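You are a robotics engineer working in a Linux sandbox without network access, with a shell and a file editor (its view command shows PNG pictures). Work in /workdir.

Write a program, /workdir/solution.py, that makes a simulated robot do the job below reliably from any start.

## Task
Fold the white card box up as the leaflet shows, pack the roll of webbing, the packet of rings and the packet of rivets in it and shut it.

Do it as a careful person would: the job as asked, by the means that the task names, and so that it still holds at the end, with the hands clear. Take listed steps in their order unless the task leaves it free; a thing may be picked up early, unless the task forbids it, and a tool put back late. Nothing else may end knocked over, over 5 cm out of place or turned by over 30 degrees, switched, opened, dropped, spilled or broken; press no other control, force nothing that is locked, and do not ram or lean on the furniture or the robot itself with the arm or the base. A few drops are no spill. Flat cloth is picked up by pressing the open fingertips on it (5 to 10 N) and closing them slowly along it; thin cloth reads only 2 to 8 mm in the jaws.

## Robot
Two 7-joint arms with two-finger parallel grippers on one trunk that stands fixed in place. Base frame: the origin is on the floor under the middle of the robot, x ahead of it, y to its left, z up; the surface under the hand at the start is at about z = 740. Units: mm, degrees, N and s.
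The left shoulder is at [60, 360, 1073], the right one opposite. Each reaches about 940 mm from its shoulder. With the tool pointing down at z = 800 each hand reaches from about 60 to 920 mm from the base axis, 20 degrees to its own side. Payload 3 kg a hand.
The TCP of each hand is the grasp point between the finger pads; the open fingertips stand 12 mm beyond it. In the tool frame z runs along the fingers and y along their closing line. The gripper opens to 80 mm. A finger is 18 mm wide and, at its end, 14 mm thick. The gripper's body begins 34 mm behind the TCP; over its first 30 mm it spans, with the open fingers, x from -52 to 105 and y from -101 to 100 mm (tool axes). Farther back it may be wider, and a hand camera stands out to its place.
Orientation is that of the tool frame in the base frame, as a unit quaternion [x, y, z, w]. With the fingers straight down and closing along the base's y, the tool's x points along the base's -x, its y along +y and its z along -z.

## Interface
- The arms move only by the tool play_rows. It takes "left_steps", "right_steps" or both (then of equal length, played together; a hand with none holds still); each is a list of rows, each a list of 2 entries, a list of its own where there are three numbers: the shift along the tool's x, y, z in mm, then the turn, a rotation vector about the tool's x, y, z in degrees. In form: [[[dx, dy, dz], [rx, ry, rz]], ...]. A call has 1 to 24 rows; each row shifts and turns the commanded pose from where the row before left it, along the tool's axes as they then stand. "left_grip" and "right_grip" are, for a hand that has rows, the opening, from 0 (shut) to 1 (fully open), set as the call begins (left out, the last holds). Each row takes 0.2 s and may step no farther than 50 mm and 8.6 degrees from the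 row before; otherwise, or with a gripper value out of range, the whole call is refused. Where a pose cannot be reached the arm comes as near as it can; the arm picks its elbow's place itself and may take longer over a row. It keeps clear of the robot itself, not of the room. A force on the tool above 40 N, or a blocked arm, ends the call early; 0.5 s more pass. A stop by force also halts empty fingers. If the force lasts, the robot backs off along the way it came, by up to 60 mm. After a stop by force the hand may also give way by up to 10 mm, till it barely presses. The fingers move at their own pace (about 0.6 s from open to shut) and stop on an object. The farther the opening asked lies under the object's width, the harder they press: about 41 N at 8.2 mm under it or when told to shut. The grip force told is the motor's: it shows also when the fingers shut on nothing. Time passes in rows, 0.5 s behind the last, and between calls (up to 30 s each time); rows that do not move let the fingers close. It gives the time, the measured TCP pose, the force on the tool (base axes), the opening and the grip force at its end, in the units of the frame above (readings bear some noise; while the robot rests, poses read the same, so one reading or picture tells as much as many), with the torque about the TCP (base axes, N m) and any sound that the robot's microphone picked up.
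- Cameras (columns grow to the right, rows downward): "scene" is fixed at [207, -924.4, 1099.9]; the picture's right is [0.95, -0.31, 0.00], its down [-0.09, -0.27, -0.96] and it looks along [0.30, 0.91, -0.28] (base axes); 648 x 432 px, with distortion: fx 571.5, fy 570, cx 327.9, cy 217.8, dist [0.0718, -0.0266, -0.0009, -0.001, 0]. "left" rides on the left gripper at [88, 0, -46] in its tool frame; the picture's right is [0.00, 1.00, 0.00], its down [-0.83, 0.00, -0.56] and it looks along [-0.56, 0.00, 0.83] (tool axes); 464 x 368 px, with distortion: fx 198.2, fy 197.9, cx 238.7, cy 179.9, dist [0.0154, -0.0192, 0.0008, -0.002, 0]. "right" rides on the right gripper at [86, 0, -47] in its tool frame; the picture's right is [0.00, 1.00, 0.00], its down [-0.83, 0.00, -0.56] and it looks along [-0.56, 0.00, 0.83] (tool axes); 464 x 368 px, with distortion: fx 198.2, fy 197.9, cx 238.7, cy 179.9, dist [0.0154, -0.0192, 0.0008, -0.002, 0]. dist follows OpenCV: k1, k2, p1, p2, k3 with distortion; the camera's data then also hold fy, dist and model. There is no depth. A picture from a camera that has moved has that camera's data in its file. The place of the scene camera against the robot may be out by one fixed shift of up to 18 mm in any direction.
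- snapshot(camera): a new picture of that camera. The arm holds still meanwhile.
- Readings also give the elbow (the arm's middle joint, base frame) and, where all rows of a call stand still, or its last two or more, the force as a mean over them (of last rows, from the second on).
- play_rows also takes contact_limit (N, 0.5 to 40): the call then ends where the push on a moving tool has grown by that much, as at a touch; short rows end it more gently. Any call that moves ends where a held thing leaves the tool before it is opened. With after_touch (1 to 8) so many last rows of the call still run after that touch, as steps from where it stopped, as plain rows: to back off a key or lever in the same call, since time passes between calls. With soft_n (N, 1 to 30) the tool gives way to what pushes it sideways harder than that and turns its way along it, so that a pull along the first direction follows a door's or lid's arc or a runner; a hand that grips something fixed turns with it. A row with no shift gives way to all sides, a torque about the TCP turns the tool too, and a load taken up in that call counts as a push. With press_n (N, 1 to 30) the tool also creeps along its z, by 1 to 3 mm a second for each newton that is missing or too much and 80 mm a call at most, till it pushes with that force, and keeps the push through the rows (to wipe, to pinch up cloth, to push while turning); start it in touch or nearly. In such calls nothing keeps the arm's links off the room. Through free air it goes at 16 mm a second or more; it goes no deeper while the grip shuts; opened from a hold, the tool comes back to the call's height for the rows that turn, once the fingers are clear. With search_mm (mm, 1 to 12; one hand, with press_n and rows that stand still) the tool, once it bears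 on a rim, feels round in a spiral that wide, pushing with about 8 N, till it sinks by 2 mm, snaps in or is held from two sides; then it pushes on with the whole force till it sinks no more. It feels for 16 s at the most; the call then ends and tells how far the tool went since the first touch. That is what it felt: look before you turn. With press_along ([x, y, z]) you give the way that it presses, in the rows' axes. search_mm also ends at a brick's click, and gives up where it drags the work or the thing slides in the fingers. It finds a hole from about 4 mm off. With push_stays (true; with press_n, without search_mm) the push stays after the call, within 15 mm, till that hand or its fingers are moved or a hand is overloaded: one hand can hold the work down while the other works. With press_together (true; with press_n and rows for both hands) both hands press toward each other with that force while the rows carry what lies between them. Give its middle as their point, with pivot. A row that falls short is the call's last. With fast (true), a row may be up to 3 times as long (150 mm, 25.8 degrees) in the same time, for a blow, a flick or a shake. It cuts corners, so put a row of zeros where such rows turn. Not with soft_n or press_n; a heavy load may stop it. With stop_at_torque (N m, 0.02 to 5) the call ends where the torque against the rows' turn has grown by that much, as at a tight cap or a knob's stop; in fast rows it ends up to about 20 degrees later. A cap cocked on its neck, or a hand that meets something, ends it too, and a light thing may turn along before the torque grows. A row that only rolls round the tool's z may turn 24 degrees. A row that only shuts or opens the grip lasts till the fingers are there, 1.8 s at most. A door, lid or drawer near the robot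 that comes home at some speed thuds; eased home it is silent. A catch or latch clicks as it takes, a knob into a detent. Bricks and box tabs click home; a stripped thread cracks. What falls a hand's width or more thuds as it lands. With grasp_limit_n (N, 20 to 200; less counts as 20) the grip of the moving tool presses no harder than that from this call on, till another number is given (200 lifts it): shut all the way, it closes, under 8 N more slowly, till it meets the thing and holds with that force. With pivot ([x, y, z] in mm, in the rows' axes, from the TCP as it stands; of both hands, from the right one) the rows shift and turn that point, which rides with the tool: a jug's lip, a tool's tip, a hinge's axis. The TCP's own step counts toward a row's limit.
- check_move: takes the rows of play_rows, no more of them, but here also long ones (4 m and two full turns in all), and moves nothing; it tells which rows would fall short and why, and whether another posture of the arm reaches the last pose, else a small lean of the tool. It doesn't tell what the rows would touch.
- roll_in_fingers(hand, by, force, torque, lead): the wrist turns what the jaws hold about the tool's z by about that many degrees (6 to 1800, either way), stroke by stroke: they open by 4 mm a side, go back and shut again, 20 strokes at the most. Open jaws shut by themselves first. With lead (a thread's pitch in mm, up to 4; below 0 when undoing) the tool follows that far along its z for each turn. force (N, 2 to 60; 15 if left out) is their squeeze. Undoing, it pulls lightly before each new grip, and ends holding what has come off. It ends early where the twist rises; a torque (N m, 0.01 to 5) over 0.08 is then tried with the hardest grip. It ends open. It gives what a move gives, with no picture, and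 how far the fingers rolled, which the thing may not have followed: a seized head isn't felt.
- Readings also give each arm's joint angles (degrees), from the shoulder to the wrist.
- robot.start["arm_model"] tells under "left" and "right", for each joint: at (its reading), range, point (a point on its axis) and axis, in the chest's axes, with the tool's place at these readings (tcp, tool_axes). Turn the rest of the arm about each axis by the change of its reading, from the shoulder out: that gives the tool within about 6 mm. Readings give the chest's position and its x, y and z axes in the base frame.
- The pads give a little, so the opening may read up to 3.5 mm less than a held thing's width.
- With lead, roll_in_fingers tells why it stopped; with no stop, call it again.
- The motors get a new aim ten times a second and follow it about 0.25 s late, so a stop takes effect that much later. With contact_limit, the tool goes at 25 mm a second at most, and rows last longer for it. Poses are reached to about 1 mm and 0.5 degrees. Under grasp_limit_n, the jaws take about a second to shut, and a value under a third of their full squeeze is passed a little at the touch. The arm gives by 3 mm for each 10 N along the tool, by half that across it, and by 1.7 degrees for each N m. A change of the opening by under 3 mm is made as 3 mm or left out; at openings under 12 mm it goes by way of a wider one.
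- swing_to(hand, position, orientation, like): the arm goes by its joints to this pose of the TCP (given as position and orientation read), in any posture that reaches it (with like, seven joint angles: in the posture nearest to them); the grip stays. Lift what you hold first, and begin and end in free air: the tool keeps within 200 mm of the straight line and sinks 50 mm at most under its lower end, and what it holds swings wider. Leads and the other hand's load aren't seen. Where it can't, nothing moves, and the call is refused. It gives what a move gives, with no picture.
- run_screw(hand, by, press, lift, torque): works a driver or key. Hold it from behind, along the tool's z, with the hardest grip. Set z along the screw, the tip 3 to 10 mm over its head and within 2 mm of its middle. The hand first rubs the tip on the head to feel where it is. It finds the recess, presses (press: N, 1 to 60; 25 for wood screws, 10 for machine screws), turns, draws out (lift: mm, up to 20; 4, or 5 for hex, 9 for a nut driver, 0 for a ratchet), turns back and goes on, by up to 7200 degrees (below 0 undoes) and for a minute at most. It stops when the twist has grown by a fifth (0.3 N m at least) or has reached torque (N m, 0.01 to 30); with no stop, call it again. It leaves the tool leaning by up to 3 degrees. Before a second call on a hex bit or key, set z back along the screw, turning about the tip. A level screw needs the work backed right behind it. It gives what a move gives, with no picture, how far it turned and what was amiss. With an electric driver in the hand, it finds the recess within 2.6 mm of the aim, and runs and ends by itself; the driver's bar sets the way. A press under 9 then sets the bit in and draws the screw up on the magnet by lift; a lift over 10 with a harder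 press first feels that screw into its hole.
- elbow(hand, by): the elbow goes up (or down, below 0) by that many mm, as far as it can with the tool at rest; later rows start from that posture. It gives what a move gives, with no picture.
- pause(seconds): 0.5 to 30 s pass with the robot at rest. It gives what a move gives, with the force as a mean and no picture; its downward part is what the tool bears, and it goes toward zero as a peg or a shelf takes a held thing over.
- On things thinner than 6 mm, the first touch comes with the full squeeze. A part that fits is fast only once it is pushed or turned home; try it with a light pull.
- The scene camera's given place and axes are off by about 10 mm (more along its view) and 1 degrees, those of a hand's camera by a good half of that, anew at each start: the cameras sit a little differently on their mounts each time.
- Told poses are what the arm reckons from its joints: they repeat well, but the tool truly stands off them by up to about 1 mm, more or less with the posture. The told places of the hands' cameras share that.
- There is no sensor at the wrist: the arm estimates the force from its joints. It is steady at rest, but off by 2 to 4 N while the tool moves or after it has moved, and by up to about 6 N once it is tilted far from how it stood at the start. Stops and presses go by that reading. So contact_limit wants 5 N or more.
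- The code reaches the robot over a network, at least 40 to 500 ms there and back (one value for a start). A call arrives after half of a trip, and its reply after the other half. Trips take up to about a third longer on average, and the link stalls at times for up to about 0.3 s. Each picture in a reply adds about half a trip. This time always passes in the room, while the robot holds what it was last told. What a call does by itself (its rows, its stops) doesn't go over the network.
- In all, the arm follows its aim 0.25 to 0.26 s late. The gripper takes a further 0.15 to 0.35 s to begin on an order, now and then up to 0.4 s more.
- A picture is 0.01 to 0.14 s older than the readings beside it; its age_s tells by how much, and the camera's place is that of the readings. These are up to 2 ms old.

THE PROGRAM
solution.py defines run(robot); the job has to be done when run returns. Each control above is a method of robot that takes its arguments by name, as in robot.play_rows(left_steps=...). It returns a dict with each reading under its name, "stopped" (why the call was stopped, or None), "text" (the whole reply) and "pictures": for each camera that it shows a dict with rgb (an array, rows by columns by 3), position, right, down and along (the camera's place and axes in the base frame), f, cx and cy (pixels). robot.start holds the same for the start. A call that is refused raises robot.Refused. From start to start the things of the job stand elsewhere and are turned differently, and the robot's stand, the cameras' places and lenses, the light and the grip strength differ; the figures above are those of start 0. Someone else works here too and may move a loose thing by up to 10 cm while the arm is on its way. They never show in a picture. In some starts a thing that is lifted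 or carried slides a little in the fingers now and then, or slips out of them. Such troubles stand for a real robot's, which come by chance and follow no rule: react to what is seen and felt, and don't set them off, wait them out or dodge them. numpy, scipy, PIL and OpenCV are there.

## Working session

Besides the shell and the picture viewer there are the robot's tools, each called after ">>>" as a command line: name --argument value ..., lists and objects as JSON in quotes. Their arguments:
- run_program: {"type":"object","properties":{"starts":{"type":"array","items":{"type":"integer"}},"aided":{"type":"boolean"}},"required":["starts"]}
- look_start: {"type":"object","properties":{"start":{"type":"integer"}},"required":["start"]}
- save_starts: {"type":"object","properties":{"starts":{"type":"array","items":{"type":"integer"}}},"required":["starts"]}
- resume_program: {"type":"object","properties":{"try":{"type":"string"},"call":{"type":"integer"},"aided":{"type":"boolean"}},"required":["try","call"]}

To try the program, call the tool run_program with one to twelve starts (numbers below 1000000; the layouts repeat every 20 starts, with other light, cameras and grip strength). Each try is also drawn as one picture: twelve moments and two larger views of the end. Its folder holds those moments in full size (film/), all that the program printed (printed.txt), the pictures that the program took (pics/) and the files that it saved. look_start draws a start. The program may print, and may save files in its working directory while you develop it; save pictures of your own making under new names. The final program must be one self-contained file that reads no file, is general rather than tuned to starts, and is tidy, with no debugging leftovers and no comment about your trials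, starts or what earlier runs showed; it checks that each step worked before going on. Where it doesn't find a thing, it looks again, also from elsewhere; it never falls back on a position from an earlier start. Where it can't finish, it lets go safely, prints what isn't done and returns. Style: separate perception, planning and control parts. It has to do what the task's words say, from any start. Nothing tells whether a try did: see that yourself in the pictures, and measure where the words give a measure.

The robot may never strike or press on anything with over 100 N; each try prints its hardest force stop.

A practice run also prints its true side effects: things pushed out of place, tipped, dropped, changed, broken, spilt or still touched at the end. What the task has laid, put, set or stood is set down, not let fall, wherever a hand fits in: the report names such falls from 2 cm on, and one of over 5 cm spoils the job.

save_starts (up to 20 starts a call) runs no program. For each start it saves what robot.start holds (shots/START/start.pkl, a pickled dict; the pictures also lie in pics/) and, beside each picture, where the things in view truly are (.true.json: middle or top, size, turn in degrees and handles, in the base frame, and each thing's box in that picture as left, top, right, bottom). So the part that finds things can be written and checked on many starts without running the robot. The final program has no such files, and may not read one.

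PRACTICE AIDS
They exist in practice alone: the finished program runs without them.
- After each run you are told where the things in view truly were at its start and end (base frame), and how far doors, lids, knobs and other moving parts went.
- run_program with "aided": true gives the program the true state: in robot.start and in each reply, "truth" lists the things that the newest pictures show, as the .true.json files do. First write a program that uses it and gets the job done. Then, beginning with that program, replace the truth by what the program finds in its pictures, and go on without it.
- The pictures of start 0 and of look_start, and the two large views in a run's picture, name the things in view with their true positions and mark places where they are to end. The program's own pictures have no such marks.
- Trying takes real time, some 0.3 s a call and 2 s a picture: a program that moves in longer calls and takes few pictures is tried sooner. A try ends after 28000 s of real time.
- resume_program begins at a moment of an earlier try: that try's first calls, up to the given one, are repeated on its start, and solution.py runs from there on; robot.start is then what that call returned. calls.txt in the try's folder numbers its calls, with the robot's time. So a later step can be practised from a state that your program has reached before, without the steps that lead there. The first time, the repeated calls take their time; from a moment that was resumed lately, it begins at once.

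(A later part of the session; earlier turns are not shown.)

```bash
cd /workdir; cat src/d_plan.py
```

```text
# ======================================================================================
# Planning: where to work
# ======================================================================================

TRAVEL_HEIGHT, TIPPED_HEADROOM, LID_HEADROOM = 110.0, 205.0, 260.0
VIEW_HEIGHT, CLOSE_VIEW_HEIGHT, AWAY_HEIGHT = 250.0, 140.0, 330.0
SURVEY_XS = (430, 630, 330, 530)
WORK_Y, WORK_YAW = -105.0, -10.0
LEAST_REACH, EASY_REACH, MOST_REACH = 285.0, 350.0, 790.0
GRAZE = 8.0


def rectangle(x, y):
    return np.array([(x[0], y[0]), (x[1], y[0]), (x[1], y[1]), (x[0], y[1])], float)


# In the box's frame: where card or fingers come down to the table, and where the hands' bodies pass.
FINGER_ZONE = (rectangle((-180, 180), (-170, 300)), rectangle((-95, 95), (-205, 350)), rectangle((-22, 22), (-300, 385)))
HAND_ZONE = (rectangle((-250, 175), (-200, 330)), rectangle((-110, 110), (-350, 450)))
BODY_ZONE = rectangle((-SIDE_HINGE, SIDE_HINGE), (FRONT_HINGE, FLAP_HINGE))
NEAR_SIDE_ZONE = rectangle((-260, 150), (-140, 140))
BLANK_OUTLINE = np.vstack([panel.outline for panel in PANELS.values()])


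def rim_points(polygon, spacing=12.0):
    return np.vstack([np.linspace(a, b, int(np.linalg.norm(b - a) / spacing) + 2)
                      for a, b in zip(polygon, np.roll(polygon, -1, axis=0))])


class Site:
    """The free room on the table, from the first pictures: whatever is not wood, blank or goods is in the way."""

    def __init__(self, views, box, sightings):
        self.map = TableMap(views)
        wood = ndimage.binary_opening(self.map.wood, np.ones((3, 3)))
        labels, _ = ndimage.label(ndimage.binary_dilation(wood, iterations=3))
        wood &= labels == np.bincount(labels[wood]).argmax()
        seen = self.map.points[wood][:, :2]
        table = self.map.footprint([np.vstack([seen, seen + [600, 0]])])
        movable = self.grown([c for c in box.slabs().values()], 12) | self.grown([s.corners() for s in sightings], 28)
        clutter = ndimage.binary_erosion(table, iterations=3, border_value=1) & ~self.map.wood & ~movable
        clutter = ndimage.binary_opening(clutter, np.ones((3, 3)))
        self._room = self.signed_distance(clutter)
        self._support = -self.signed_distance(table)

    def signed_distance(self, mask):
        if not mask.any():
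            return np.full(mask.shape, 1e3)
        return self.map.CELL * (ndimage.distance_transform_edt(~mask) - ndimage.distance_transform_edt(mask))

    def grown(self, bodies, margin):
        return self.signed_distance(self.map.footprint(bodies)) < margin

    def _value(self, image, points):
        cells = self.map.cells(points)
        return ndimage.map_coordinates(image, [cells[..., 1], cells[..., 0]], order=1, mode="nearest")

    def room(self, points):
        """Distance to the nearest thing that must stay where it is."""
        return self._value(self._room, points)

    def support(self, points):
        """Distance in from the table's edge."""
        return self._value(self._support, points)

    def distance_to(self, bodies, points):
        return self._value(self.signed_distance(self.map.footprint(bodies)), points)


def reach(hand, frame, spot):
    return np.linalg.norm(frame.to_work(spot) - SHOULDER[hand])


@dataclass(frozen=True, eq=False)
class Station:
    """What a kind of work asks of the box's place, in the box's frame.

    The hands have to reach `spots` and need `room`, `ground` has to be cleared of the goods, and the
    `lane` along which these are carried has to lie over the table.
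    """
    spots: tuple
    room: tuple = HAND_ZONE
    ground: tuple = FINGER_ZONE
    lane: tuple = ((0, 0),)


# Behind the raised lid, along its near side, and in over the side wall.
LANE = ((-160, 385), (-160, 45))

NEAR_WORK = Station(((LEFT, (-150, 245)), (RIGHT, (-137, -66)), (RIGHT, (0, -250)), (RIGHT, (100, 221))))
FAR_TRAY_WORK = Station(((LEFT, (143, 62)), (RIGHT, (0, -205))),
                        HAND_ZONE + (rectangle((0, 252), (-90, 90)), rectangle((0, 205), (-200, 200))))
FAR_WING_WORK = Station(((RIGHT, (152, 242)),), HAND_ZONE + (rectangle((0, 240), (190, 275)),))
TIPPING = Station(((RIGHT, (-92, -52)), (RIGHT, (-92, 415))), (rectangle((-200, 135), (-170, 350)),), ())
PACKING = Station(((LEFT, LANE[0]), (LEFT, (45, -30)), (RIGHT, (0, -190))), (rectangle((-265, 105), (-350, 480)),),
                  (rectangle((-180, 180), (-110, 360)),), LANE)


def choose_stations(site):
    """For each kind of work a place on the table with room for the hands and an easy reach; one for all if it will do."""
    frames = [Frame(x, WORK_Y + dy, WORK_YAW + turn) for x in range(340, 720, 5) for dy in (35, 15, 0, -15, -35, -60, -90, -120)
              for turn in (-5, 0, 5)]

    def best(station, favourite):
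        hands = np.vstack([rim_points(zone) for zone in station.room])

        def cost(frame):
            room = site.room(frame.to_work(hands)).min()
            support = site.support(frame.to_work(BODY_ZONE)).min()
            overhang = max(0, 20 - support, 35 - site.support(frame.to_work(station.lane)).min())
            reaches = np.array([reach(hand, frame, spot) for hand, spot in station.spots])
            strain = (0.3 * (EASY_REACH - reaches).clip(0) + (LEAST_REACH - reaches).clip(0) + 5 * (reaches - MOST_REACH).clip(0)).sum()
            return (max(0, 12 - room) ** 2 + 0.5 * max(0, 30 - room) + 0.2 * overhang ** 2 + 0.3 * max(0, 70 - support)
                    + strain + 0.1 * abs(frame.x - 480) + 0.5 * abs(frame.y - WORK_Y) + 3 * abs(frame.yaw - WORK_YAW)
                    - 25 * (frame == favourite))

        return min(frames, key=cost)

    near = best(NEAR_WORK, None)
    return {NEAR_WORK: near, **{station: best(station, near) for station in (FAR_TRAY_WORK, FAR_WING_WORK, TIPPING, PACKING)}}


def first_crease(frame):
    """The near side, with the hands' parts chosen so that the arms do not cross."""
    return NEAR_SIDE.swapped() if frame.yaw > 0 else NEAR_SIDE


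def choose_first_place(site, start):
    """The nearest place at which both hands can fold the blank's near side without turning it."""
    crease = first_crease(start)

    def cost(frame):
        room = min(site.room(frame.to_work(rim_points(NEAR_SIDE_ZONE))).min(), site.room(frame.to_work(BLANK_OUTLINE)).min() + 10)
        support = site.support(frame.to_work([(-135, -15), (-135, 15)])).min()
        cramp = LEAST_REACH + 15 - reach(crease.hand, frame, (-165, 50 * outward(crease.hand)))
        shortfall = max(0, 15 - room) + max(0, -support) + max(0, cramp) + max(0, abs(frame.y) - 115) + max(0, frame.x - 700)
        return 5 * shortfall + abs(start.to_local(frame.origin)).sum()

    return min((start.carry(Frame(dx, dy)) for dx in range(-100, 101, 10) for dy in range(-250, 251, 10)), key=cost)


def plan_slide(site, start, goal):
    """The blank's places on the way to the goal, bowed toward the robot where it would brush something."""
    def way(bow):
        return [Frame(start.x + t * (goal.x - start.x) - bow * sin(180 * t), start.y + t * (goal.y - start.y),
                      start.yaw + t * (goal.yaw - start.yaw)) for t in np.linspace(0, 1, 9)]

    def room(frames):
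        return min(site.room(frame.to_work(BLANK_OUTLINE)).min() for frame in frames[1:])

    return max((way(bow) for bow in (0, 15, 30, 45)), key=lambda frames: min(room(frames), 15))


def needed_ground(frames, stations):
    """What must be free of loose things for moving the blank along these places and for folding it."""
    return ([frame.to_work(BLANK_OUTLINE) for frame in frames] + [frames[-1].to_work(rectangle((-180, 0), (-70, 70)))]
            + [place.to_work(zone) for station, place in stations.items() for zone in station.ground])


def in_the_way(site, sighting, ground):
    return site.distance_to(ground, rim_points(sighting.corners()[:, :2])).min() < 8


def hand_for(place):
    return LEFT if place.y > 0 else RIGHT


def choose_parking(site, sighting, ground, neighbours):
    """The nearest spot that is out of the way and leaves room for the hand."""
    spots = site.map.points[::2, ::2].reshape(-1, 3)
    radius = sighting.goods.radius
    reaches = np.array([np.linalg.norm(spots[:, :2] - SHOULDER[hand], axis=1) for hand in HANDS])
    shortfall = (np.maximum(0, radius + 25 - site.distance_to(ground, spots))
                 + np.maximum(0, radius + 45 - site.distance_to(neighbours, spots))
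                 + np.maximum(0, 125 - site.room(spots)) * 0.5 + np.maximum(0, radius + 25 - site.room(spots))
                 + np.maximum(0, radius + 15 - site.support(spots))
                 + np.maximum(0, reaches[HANDS.index(hand_for(sighting.frame))] - 680)
                 + np.maximum(0, EASY_REACH - reaches.min(axis=0)) * 0.5 + np.maximum(0, 290 - spots[:, 0]))
    return spots[np.argmin(20 * shortfall + np.linalg.norm(spots - sighting.frame.origin, axis=1))]


def within_walls(box, place):
    return bool((abs(box.frame.to_local(place[:2])) < [SIDE_HINGE, BACK_HINGE]).all())


def well_packed(box, sighting):
    """Whether the thing lies in the box, under the lid's height and clear of where the flap and the wings go."""
    x, y, z = box.frame.to_local(sighting.corners()).T
    return abs(x).max() < 82 and y.min() > -69 and y.max() < 86 and z.max() < 47


# ======================================================================================
# Planning: poses and paths of the hands
# ======================================================================================

def outward(hand):
    return 1 if hand == LEFT else -1


def uncramped(hand, pose):
    """The pose, leant away from the shoulder about the fingertips where the elbow would have to fold too far."""
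    wrist = tool_point(pose, np.array([0, 0, -WRIST_BEHIND_TCP]))
    away = wrist[:2] - SHOULDER[hand]
    span = np.interp(pose[2], [25, 120], [208, 252])
    lack = 95 + np.sqrt(max(0, span ** 2 - (wrist[2] - SHOULDER_HEIGHT) ** 2)) - np.linalg.norm(away)
    return leant(pose, np.degrees(max(0, lack) / (WRIST_BEHIND_TCP + TIP[2])) * unit(away))


def view_pose(place, turn, height, lean=18.0):
    """The pose whose camera stands over a place and looks nearly straight down."""
    direction = heading(turn)
    return Frame().pose(np.r_[np.asarray(place)[:2] - 72 * direction, height], turn, -lean * direction)


def rest_pose(hand):
    return Frame().pose([480, 360 * outward(hand), 200], 180)


def away_pose(hand):
    """High up and far enough out to leave the whole table to the other arm."""
    return Frame().pose([450, 460 * outward(hand), AWAY_HEIGHT], 180)


def pressing(hand, pose, depth):
    """The aim that presses down from a pose with some 2.4 N for each millimetre of depth.

    The arm gives aslant, along the line to its shoulder; aiming the same way keeps the tips from skidding.
    """
    return shifted(pose, depth * np.r_[0.28 * unit(SHOULDER[hand] - pose[:2]), -1])


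@dataclass(frozen=True)
class Prop:
    """Fingertips that hold the card down, in the box's frame; `edge` is the line across the tips that bears."""
    place: tuple
    turn: float
    lean: tuple = (0, 0)
    gap: float = 70.0
    edge: float = 0.0
    level: float = CARD
    depth: float = 7.5
    brace: tuple = (0, 0)
    elbow_drop: float = 0.0

    def over(self, frame, height):
        return frame.pose([*self.place, self.level + height], self.turn, self.lean, TIP + [self.edge, 0, 0])

    def aim(self, hand, frame):
        return pressing(hand, shifted(self.over(frame, 0.2), frame.axes @ [*self.brace, 0]), self.depth)


@dataclass(frozen=True)
class Push:
    """The open fingers' sides push the flat blank by an edge, along the one of its axes on which the goal lies farther."""
    start: Frame
    goal: Frame

    @property
    def shift(self):
        x, y, _ = self.start.to_local(self.goal.origin)
        return np.array([x, 0.0] if abs(x) > abs(y) else [0.0, y])

    @property
    def contact(self):
        """The middle between the fingers as they meet the edge, in the box's frame."""
        direction = unit(self.shift)
        edge = BLANK_OUTLINE[np.argmin(BLANK_OUTLINE @ direction)] @ direction
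        return (edge - FINGER_WIDTH / 2) * direction + [0, 30 * abs(direction[0])]

    @property
    def hand(self):
        return hand_for(self.start.carry(Frame(*(self.contact + self.shift / 2))))

    def places(self):
        return [self.start.carry(Frame(*(t * self.shift))) for t in np.linspace(0, 1, 5)]

    def pose(self, along, z):
        turn = 180 if self.shift[0] else 180 - 90 * outward(self.hand)
        return self.start.pose([*(self.contact + along * unit(self.shift)), z], turn)

    def fingers(self):
        """The ground on which they come down."""
        pose = self.pose(-10, 0)
        return Frame(*pose[:2], pose[3]).to_work(rectangle((-12, 12), (-60, 60)))


def backed(pose, distance):
    """The pose drawn back along the fingers."""
    return shifted(pose, -distance * attitude(pose)[:, 2])


def wall_grip(frame, tilt, lead=0.0):
    """The fingers astride the near side wall, with the tray tipped up this far and the hand turned `lead` farther.

    The grip lies well forward, which leaves the hand clear of the goods, and of the table when the tray stands upright.
    """
    place = (BACK_HINGE + 52) * heading(180 - tilt) + 26 * heading(90 - tilt) + [BACK_HINGE, CARD / 2]
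    return frame.pose([-SIDE_HINGE - 1, *place], 270, (0, tilt + lead - 7))


def middle_grip(hand, frame):
    """The fingers astride the middle of the near side wall."""
    return frame.pose([-SIDE_HINGE - 1, 0, 27.5], 180 - 90 * outward(hand))


def tipping(frame, start, end):
    """The grips from one tilt and lead to another."""
    return [wall_grip(frame, *stage) for stage in np.linspace(start, end, int(abs(end[0] - start[0]) / 2) + 2)]


def grasp_height(goods):
    """How far over its underside the fingertips take a thing; the palm has to stay over its top."""
    return max(9.0, goods.height - 34)


def grasp_pose(sighting, turn):
    return Frame().pose(np.r_[sighting.frame.origin[:2], grasp_height(sighting.goods)], turn)


def finger_spots(frame, goods, opening):
    """Outlines of the two fingers beside a thing that is held across its width."""
    return [frame.to_work(rectangle((-10, 10), (s * opening / 2, s * (opening / 2 + 20)))) for s in (-1, 1)]


def solid(bodies):
    """Points all through convex bodies that are given by their corners."""
    rims = [rim_points(corners.reshape(-1, 3)) for corners in bodies]
    return np.vstack([np.empty((0, 3))] + [rim + t * (rim.mean(axis=0) - rim) for rim in rims for t in np.linspace(0, 0.9, 5)])


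def intrusion(hand, pose, points):
    """How high the points stand over the underside of the hand's body, where they lie within its outline."""
    pose = uncramped(hand, pose)
    x, y, z = ((points - pose[:3]) @ attitude(pose)).T
    within = ((abs(x) < 40) & (abs(y) < 108)) | ((x > -60) & (x < 118) & (abs(y) < 32))
    return (PALM[2] - z[within]).max(initial=-np.inf)


def plan_grasp(site, hand, sighting, obstacles):
    """The wrist's turn for taking a thing across its width with the hand clear of its neighbours."""
    opening, points = min(WIDE_OPEN, sighting.goods.width + 24), solid(obstacles)
    yaws = range(0, 360, 15) if sighting.goods.round else (sighting.frame.yaw, sighting.frame.yaw + 180)

    def cost(turn):
        frame = replace(sighting.frame, yaw=turn)
        fingers = np.vstack(finger_spots(frame, sighting.goods, opening))
        body = frame.to_work([(0, -101), (0, 101), (105, 0)])
        return (10 * max(0, 8 - min(site.distance_to(obstacles, fingers).min(), site.room(fingers).min()))
                + 100 * (intrusion(hand, grasp_pose(sighting, turn), points) > GRAZE)
                + max(0, 10 - site.room(body).min()) + 0.1 * abs(turn - 180 + 30 * outward(hand)))

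    return min((turn_for(hand, yaw) for yaw in yaws), key=cost), opening


def choose_refuge(site, box, hand, pose):
    """The nearest place for the box at which its raised lid lets the hand come to this pose."""
    points = solid(box.slabs().values())

    def cost(frame):
        body = frame.to_work(rim_points(BODY_ZONE))
        shortfall = max(0, 15 - site.room(body).min()) + max(0, 10 - site.support(body).min())
        blocked = intrusion(hand, pose, points + frame.origin - box.frame.origin) > GRAZE
        return 1000 * blocked + 20 * shortfall + frame.distance(box.frame)

    return min((box.frame.carry(Frame(dx, dy)) for dx in range(-75, 76, 25) for dy in range(-200, 1, 25)), key=cost)


def plan_carry(site, box, hand, goods, start, goal, obstacles):
    """The way from over one pose to over another that keeps the thing lowest, and over the table."""
    points, radius = solid(obstacles), max(goods.radius, goods.width / 2 + FINGER_THICKNESS) + 12

    def lift(pose):
        beneath = points[np.linalg.norm(points[:, :2] - pose[:2], axis=1) < radius, 2]
        walled = within_walls(box, pose) or site.room(pose[None])[0] < radius
        return max(15, WALL_TOP * walled + 12, beneath.max(initial=0) + 12, intrusion(hand, pose, points) + 10)

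    def lifted(stops):
        way = np.vstack([start, densify([[start, *stops, goal]], 15, 8)[0]])
        return [shifted(pose, [0, 0, z]) for pose, z in zip(way, ndimage.maximum_filter1d([lift(pose) for pose in way], 3))]

    def cost(way):
        way = np.array(way)
        return (way[:, 2] + 15 * (25 - site.support(way)).clip(0)).sum()

    def over(place, pose):
        return np.r_[box.frame.to_work(place), pose[2:]]

    middle = (start + goal) / 2
    x, y = box.frame.to_local(start[:2])
    lane = [over((x, max(y, LANE[0][1])), start), *(over(place, goal) for place in LANE)]
    choices = ([np.r_[min(start[0], goal[0]), middle[1:]]], lane[2:], lane[1:], lane)
    return min(map(lifted, choices), key=cost)


# ======================================================================================
# Planning: the folds
# ======================================================================================
# Card springs back to some 0.6 of the angle that it was bent to, so each crease is bent far over.

@dataclass(frozen=True)
class Crease:
    """How a flat panel is raised: bent to `peak`, it has to stay at `least` or more.

    `hinge` lies in the box's frame, with x out over the panel.
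    """
    name: str
    hand: str
    hinge: Frame
    depth: float
    holder: Prop
    bite_turn: float = -90.0
    bite_to: float = 57.0
    stroke_at: float = 0.0
    stroke_lean: float = 0.0
    peak: float = 0.0
    dwell: float = 0.0
    least: float = 0.0

    def swapped(self):
        """The mirror image of this fold, in which the hands change parts."""
        (x, y), hinge = self.holder.place, self.hinge
        return replace(self, hand=other(self.hand), hinge=Frame(hinge.x, -hinge.y, 360 - hinge.yaw),
                       holder=replace(self.holder, place=(x, -y), turn=360 - self.holder.turn),
                       bite_turn=-self.bite_turn, stroke_at=-self.stroke_at, stroke_lean=-self.stroke_lean)


def lateral_crease(sign, name, hinge, depth, holder_y, stroke_at, peak, dwell, least):
    """A panel on the far or near side; the hands lean apart so that the forearms pass each other."""
    far = sign == FAR
    holder = Prop((-42 * sign, holder_y), 180 if far else 360, (-16 * sign, 0), brace=(1.3 * sign, 0), edge=9,
                  elbow_drop=0 if far else 20)
    return Crease(part(sign, name), RIGHT if far else LEFT, Frame(sign * hinge[0], hinge[1], 360 if far else 180), depth,
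                  holder, stroke_at=stroke_at, stroke_lean=-12, peak=peak, dwell=dwell, least=least)


FAR_SIDE, NEAR_SIDE = (lateral_crease(sign, "side", (SIDE_HINGE, -12 * sign), 51.1, 30 * sign, -38, 166, 4, 81)
                       for sign in (FAR, NEAR))
FAR_WING = lateral_crease(FAR, "wing", (WING_HINGE, 242), 42.6, 263, -14, 171, 0, 86)
NEAR_WING = lateral_crease(NEAR, "wing", (WING_HINGE, 264), 42.6, 221, -10, 169, 0, 86)
FLAP = Crease("flap", LEFT, Frame(0, FLAP_HINGE, 90), TUCK_DEPTH, Prop((0, 165), 270), bite_turn=90, peak=148, least=72)
INNER_WALL = Crease("inner wall", RIGHT, Frame(0, -141, 270), 53.6, Prop((0, 121), 90, (0, 10), edge=9), bite_to=68)
BITE, BITE_GIVE, BITE_BELOW = 7.0, 1.2, 15.0


def bite_pose(crease, hinge, reach, z):
    """The shut fingers' back toward the hinge, with its lowest edge at this reach and height."""
    return hinge.pose([reach, 0, z], crease.bite_turn, (-3, 0), [0, -FINGER_THICKNESS * sin(crease.bite_turn), TIP[2]])


def plan_bite(crease, hinge):
    """Friction on its edge lifts the flat panel while the finger aims along an arc inside that edge."""
    radius, top = crease.depth - BITE, crease.bite_to
    arc = [bite_pose(crease, hinge, *(radius * heading(a) + 0.5 * heading(a - 90) + [-BITE_GIVE, CARD / 2]))
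           for a in np.arange(3, top + 1, 3)]
    clear = crease.depth * sin(top) + 8
    return arc, [bite_pose(crease, hinge, reach, clear) for reach in (crease.depth * cos(top) + 3, crease.depth + 8)]


def plan_stroke(crease, hinge, angle, peak):
    """The fingers' side gets behind the raised panel and lays it over.  Gives the way in, over and out."""
    def pose(reach, z, lean=0.0):
        aside = crease.stroke_lean * np.clip((z - 3) / 25, 0, 1)
        return hinge.pose([reach, crease.stroke_at, z], 0, (lean, aside), [-FINGER_WIDTH / 2, 0, TIP[2]])

    depth, first = crease.depth + 0.5, np.clip(angle - 15, 25, 70)

    def height(a):
        return max(3, CARD / 2 + depth * sin(a) - np.interp(a, [25, 50, 90], [19, 16, 11]))

    way_in = [pose(depth * cos(first) + 13, z) for z in (depth + 12, height(first))]
    over = [pose(depth * cos(first) + 3, height(first))]
    over += [pose((depth - 2) * cos(a) + CARD / 2 * sin(a), height(a)) for a in np.arange(first, 90, 5)]
    over += [pose(*((depth - 11) * heading(a) + CARD / 2 * heading(a - 90) + [0, CARD / 2]), min(8, (a - 90) / 4))
             for a in [*np.arange(90, peak, 5), peak, peak, peak]]
    return way_in, over, over[-3::-3][1:5] + [pose(depth / 2, depth + 10)]


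FRONT, BACK = -1, 1
EAR_HAND = {FRONT: RIGHT, BACK: LEFT}
EAR_HOLDER = {FRONT: Prop((0, 190), 90, (0, 12), edge=9), BACK: Prop((0, -165), 270, (0, -12), edge=9)}
EAR_PEAK, EAR_REST = 171.0, 84.0


def ear_name(sign, end):
    return part(sign, "front ear" if end == FRONT else "back ear")


def plan_ear(frame, sign, end):
    """One finger of the open hand sweeps the ear in and goes back with it as it springs.  Gives the way in and the sweep."""
    hinge = np.array([sign * (SIDE_HINGE + 1), end * EAR_HINGE])

    def pose(angle, z=6.5):
        def along(a):
            return np.array([-sign * sin(a), end * cos(a)])

        wrist = np.clip(angle, 0, 90)
        standoff = CARD / 2 + FINGER_WIDTH / 2 * cos(angle - wrist) + FINGER_THICKNESS / 2 * abs(sin(angle - wrist))
        finger = hinge + 40 * along(angle) + standoff * along(angle - 90)
        place = finger - (WIDE_OPEN + FINGER_THICKNESS) / 2 * along(wrist)
        return frame.pose([*place, z], 180 - 90 * end + sign * end * (wrist - 90))

    aside = frame.axes @ [16 * sign, 0, 0]
    way_in = [shifted(pose(-30, TRAVEL_HEIGHT), aside), shifted(pose(-30), aside), pose(-30)]
    sweep = [*np.arange(-20, 0, 10), *np.arange(0, 91, 7.5), *np.arange(100, EAR_PEAK, 8), *[EAR_PEAK] * 3,
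             *np.arange(EAR_PEAK - 10, 82, -8)]
    return way_in, [pose(a) for a in sweep] + [pose(82), pose(82, 80)]


FRONT_STATES = ((0, 0, 0), (0, 3, 10), (0, 5, 23), (0, 50, 5), (4, 3, 52), (8, 8, 35), (22, 9, 38), (45, 6, 35), (48, 10, 60),
                (52, 25, 72), (52, 40, 74), (90, 80, 100))


class FrontRoll:
    """Raising the front wall and rolling the inner wall over the ears.  Places are (out from the crease, height)."""
    GAP, LIFT, RELEASE = 56.0, 84.0, 50.0
    # The opening, how far inside the wall the inner pad stands, and its height.
    PINCH = ((46, 19, 46), (36, 19.5, 43), (27, 20, 40), (21, 19.6, 37), (16, 14.6, 33), (11, 9.6, 31), (5, 7.1, 29))

    def __init__(self, inner_hinge):
        self.frame = inner_hinge.carry(Frame(INNER_WALL.hinge.y - FRONT_HINGE))

    def pose(self, place, gap, thickness=0.0):
        return self.frame.pose([place[0], 0, place[1]], -90, point=[0, gap / 2 + thickness, TIP[2]])

    @staticmethod
    def on_inner_wall(front, total, along):
        """A point on its outer face when the front wall and the inner wall stand at these angles to the table."""
        rim = front + np.interp(total - front, [0, 45, 65, 115, 140], [0, 10, 16, 18, 28])
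        return (WALL_DEPTH * heading(front) + RIM_DEPTH * heading(rim) + along * heading(total)
                + CARD / 2 * heading(total - 90) + [0, CARD / 2])

    def by_outer_pad(self, place, gap=WIDE_OPEN, lean=0.0):
        return self.frame.pose([place[0], 0, place[1]], -90, (lean, 0), [0, -gap / 2, TIP[2]])

    def held(self, front):
        """The fingers on both faces of the inner wall, when the front wall stands at this angle."""
        lean = front / 4
        out, z = (WALL_DEPTH + RIM_DEPTH - 0.3) * heading(front + 1.5) + 19 * heading(90 + lean)
        return self.frame.pose([out, 0, z + CARD / 2], -90, (-lean, 0))

    def reaching(self, front):
        """The outer pad lifts the inner wall by its edge, so far that shutting the fingers stands it up."""
        edge = WALL_DEPTH + RIM_DEPTH + INNER_DEPTH
        places = ((edge + 8, 110), (edge + 8, 8), (edge - 3, 8), (96, 21), (85, 31))
        return [self.by_outer_pad(place, self.GAP) for place in places] + [self.held(front)]

    def lifting(self, start, end):
        return [self.held(front) for front in np.linspace(start, end, int(abs(end - start) / 3) + 2)]

    def rolling(self):
        """The inner finger's back lays the inner wall over; the other finger stays outside the front wall."""
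        by_back = [(75, 120), (75, 72)] + [self.on_inner_wall(front, total, 37)
                                           for front, total in ((41, 108), (52, 128), (61, 148), (68, 166), (73, 180))]
        return ([self.pose(place, self.GAP, FINGER_THICKNESS) for place in by_back]
                + [self.pose(self.on_inner_wall(front, total, 24), self.GAP) for front, total in ((77, 195), (82, 210))])

    def catching(self):
        """For walls that have sprung back half way: the outer finger stands them up, the inner one stays over them."""
        return [self.by_outer_pad(place, lean=15) for place in ((48, 110), (48, 36), (30, 36), (14, 43), (3, 49))]

    def straddling(self):
        """For a wall that stands but has not latched."""
        return [self.pose((-22, z), self.GAP) for z in (110, 68, 46)]

    def pinching(self, caught=False):
        """Poses and openings that bring the two walls together."""
        closing = [(self.by_outer_pad((3, z), gap, lean), gap)
                   for gap, z, lean in ((70, 50, 15), (60, 50, 15), (52, 50, 15), (46, 50, 11), (41, 49, 4), (34, 45, 0))]
        pinch = [(self.pose((-inside, z), max(gap, 8.5)), gap) for gap, inside, z in self.PINCH]
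        return closing + pinch[2:] if caught else pinch

    def astride(self, depth, lean=0.0):
        """The fingers on both sides of the double wall, and the palm aimed `depth` under its rim."""
        return pressing(RIGHT, self.frame.pose([-4.5, 0, 58], -90, (-lean, 0), PALM), depth)

    def centre(self, lag):
        """Give in to the wall's sideways push, which only adds to the friction on the pads."""
        off = (lag @ self.frame.axes)[0]
        self.frame = self.frame.carry(Frame(0.7 * off if abs(off) > 1 else 0.0))


# Tilt, lead and dwell.  The fresh crease is stiff enough to turn the wall between the pads; the lead makes up for that.
TIPPING_UP, TIPPING_DOWN = ((92, 0, 15), (42, 9, 0), (91, 9, 15), (44, 9, 0)), ((0, 0, 0),)
ROCKER_STATES = [dict(zip(ROCKER, (tilt, back))) for back in range(0, 60, 3) for tilt in {0, back}]
LID_STATES = ((0, 0), (6, 0), (12, 0), (18, 1), (24, 3), (30, 8), (40, 18), (47, 30), (50, 42), (56, 52), (68, 62), (80, 72), (87, 82))
RIM_HOLDER = Prop((0, -88), 270, (0, -35), gap=76, edge=5, level=53.5, depth=6)


class LidWay:
    """One hand gets behind the lid and lays it over; the other tucks the flap in."""
    # Back wall, lid, how far from the lid's crease the finger bears, and the finger's lean.
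    RAISING = ((60, 2, 140, 30), (75, 3, 135, 30), (88, 4, 130, 30), (90, 15, 128, 30), (90, 27, 128, 30), (90, 38, 89, 20),
               (91, 45, 89, 12), (91, 52, 89, 12))

    def __init__(self, box):
        self.frame = box.frame
        self.angles = [box.angle(name) for name in LID_CREASES]
        self.slope = bearing(self.on_lid(*self.angles, LID_DEPTH) - [BACK_HINGE, CARD / 2])

    @staticmethod
    def on_lid(back, lid, along, out=0.0):
        total = back + lid
        return WALL_DEPTH * heading(back) + along * heading(total) + out * heading(total - 90) + [BACK_HINGE, CARD / 2]

    def finger(self, place, lean):
        return self.frame.pose([0, *place], 90, (0, lean), TIP - [FINGER_WIDTH / 2, 0, 0])

    def pushing(self, back, lid, along, lean=12):
        heel = FINGER_WIDTH * max(0, sin(back + lid + lean - 180))
        return self.finger(self.on_lid(back, lid, along, CARD / 2 + heel), lean)

    def raising(self):
        """From behind the lid as it stands, till it leans over the box."""
        now = min(self.slope, 45)
        under_edge = [self.finger(self.on_lid(now + rise, 0, along) - 20 * heading(60), 30)
                      for rise, along in ((-2, 190), (-2, 172), (1, 160))]
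        return under_edge + [self.pushing(*stage) for stage in self.RAISING]

    def lowering(self, start, end):
        return [self.pushing(90, lid, 89) for lid in np.linspace(start, end, 6)[1:]]

    def tucking(self, y):
        """The leading edges of the open fingertips, a little over the rim."""
        return self.frame.pose([0, y, 70], 270, (0, -30), TIP - [FINGER_WIDTH / 2, 0, 0])
```

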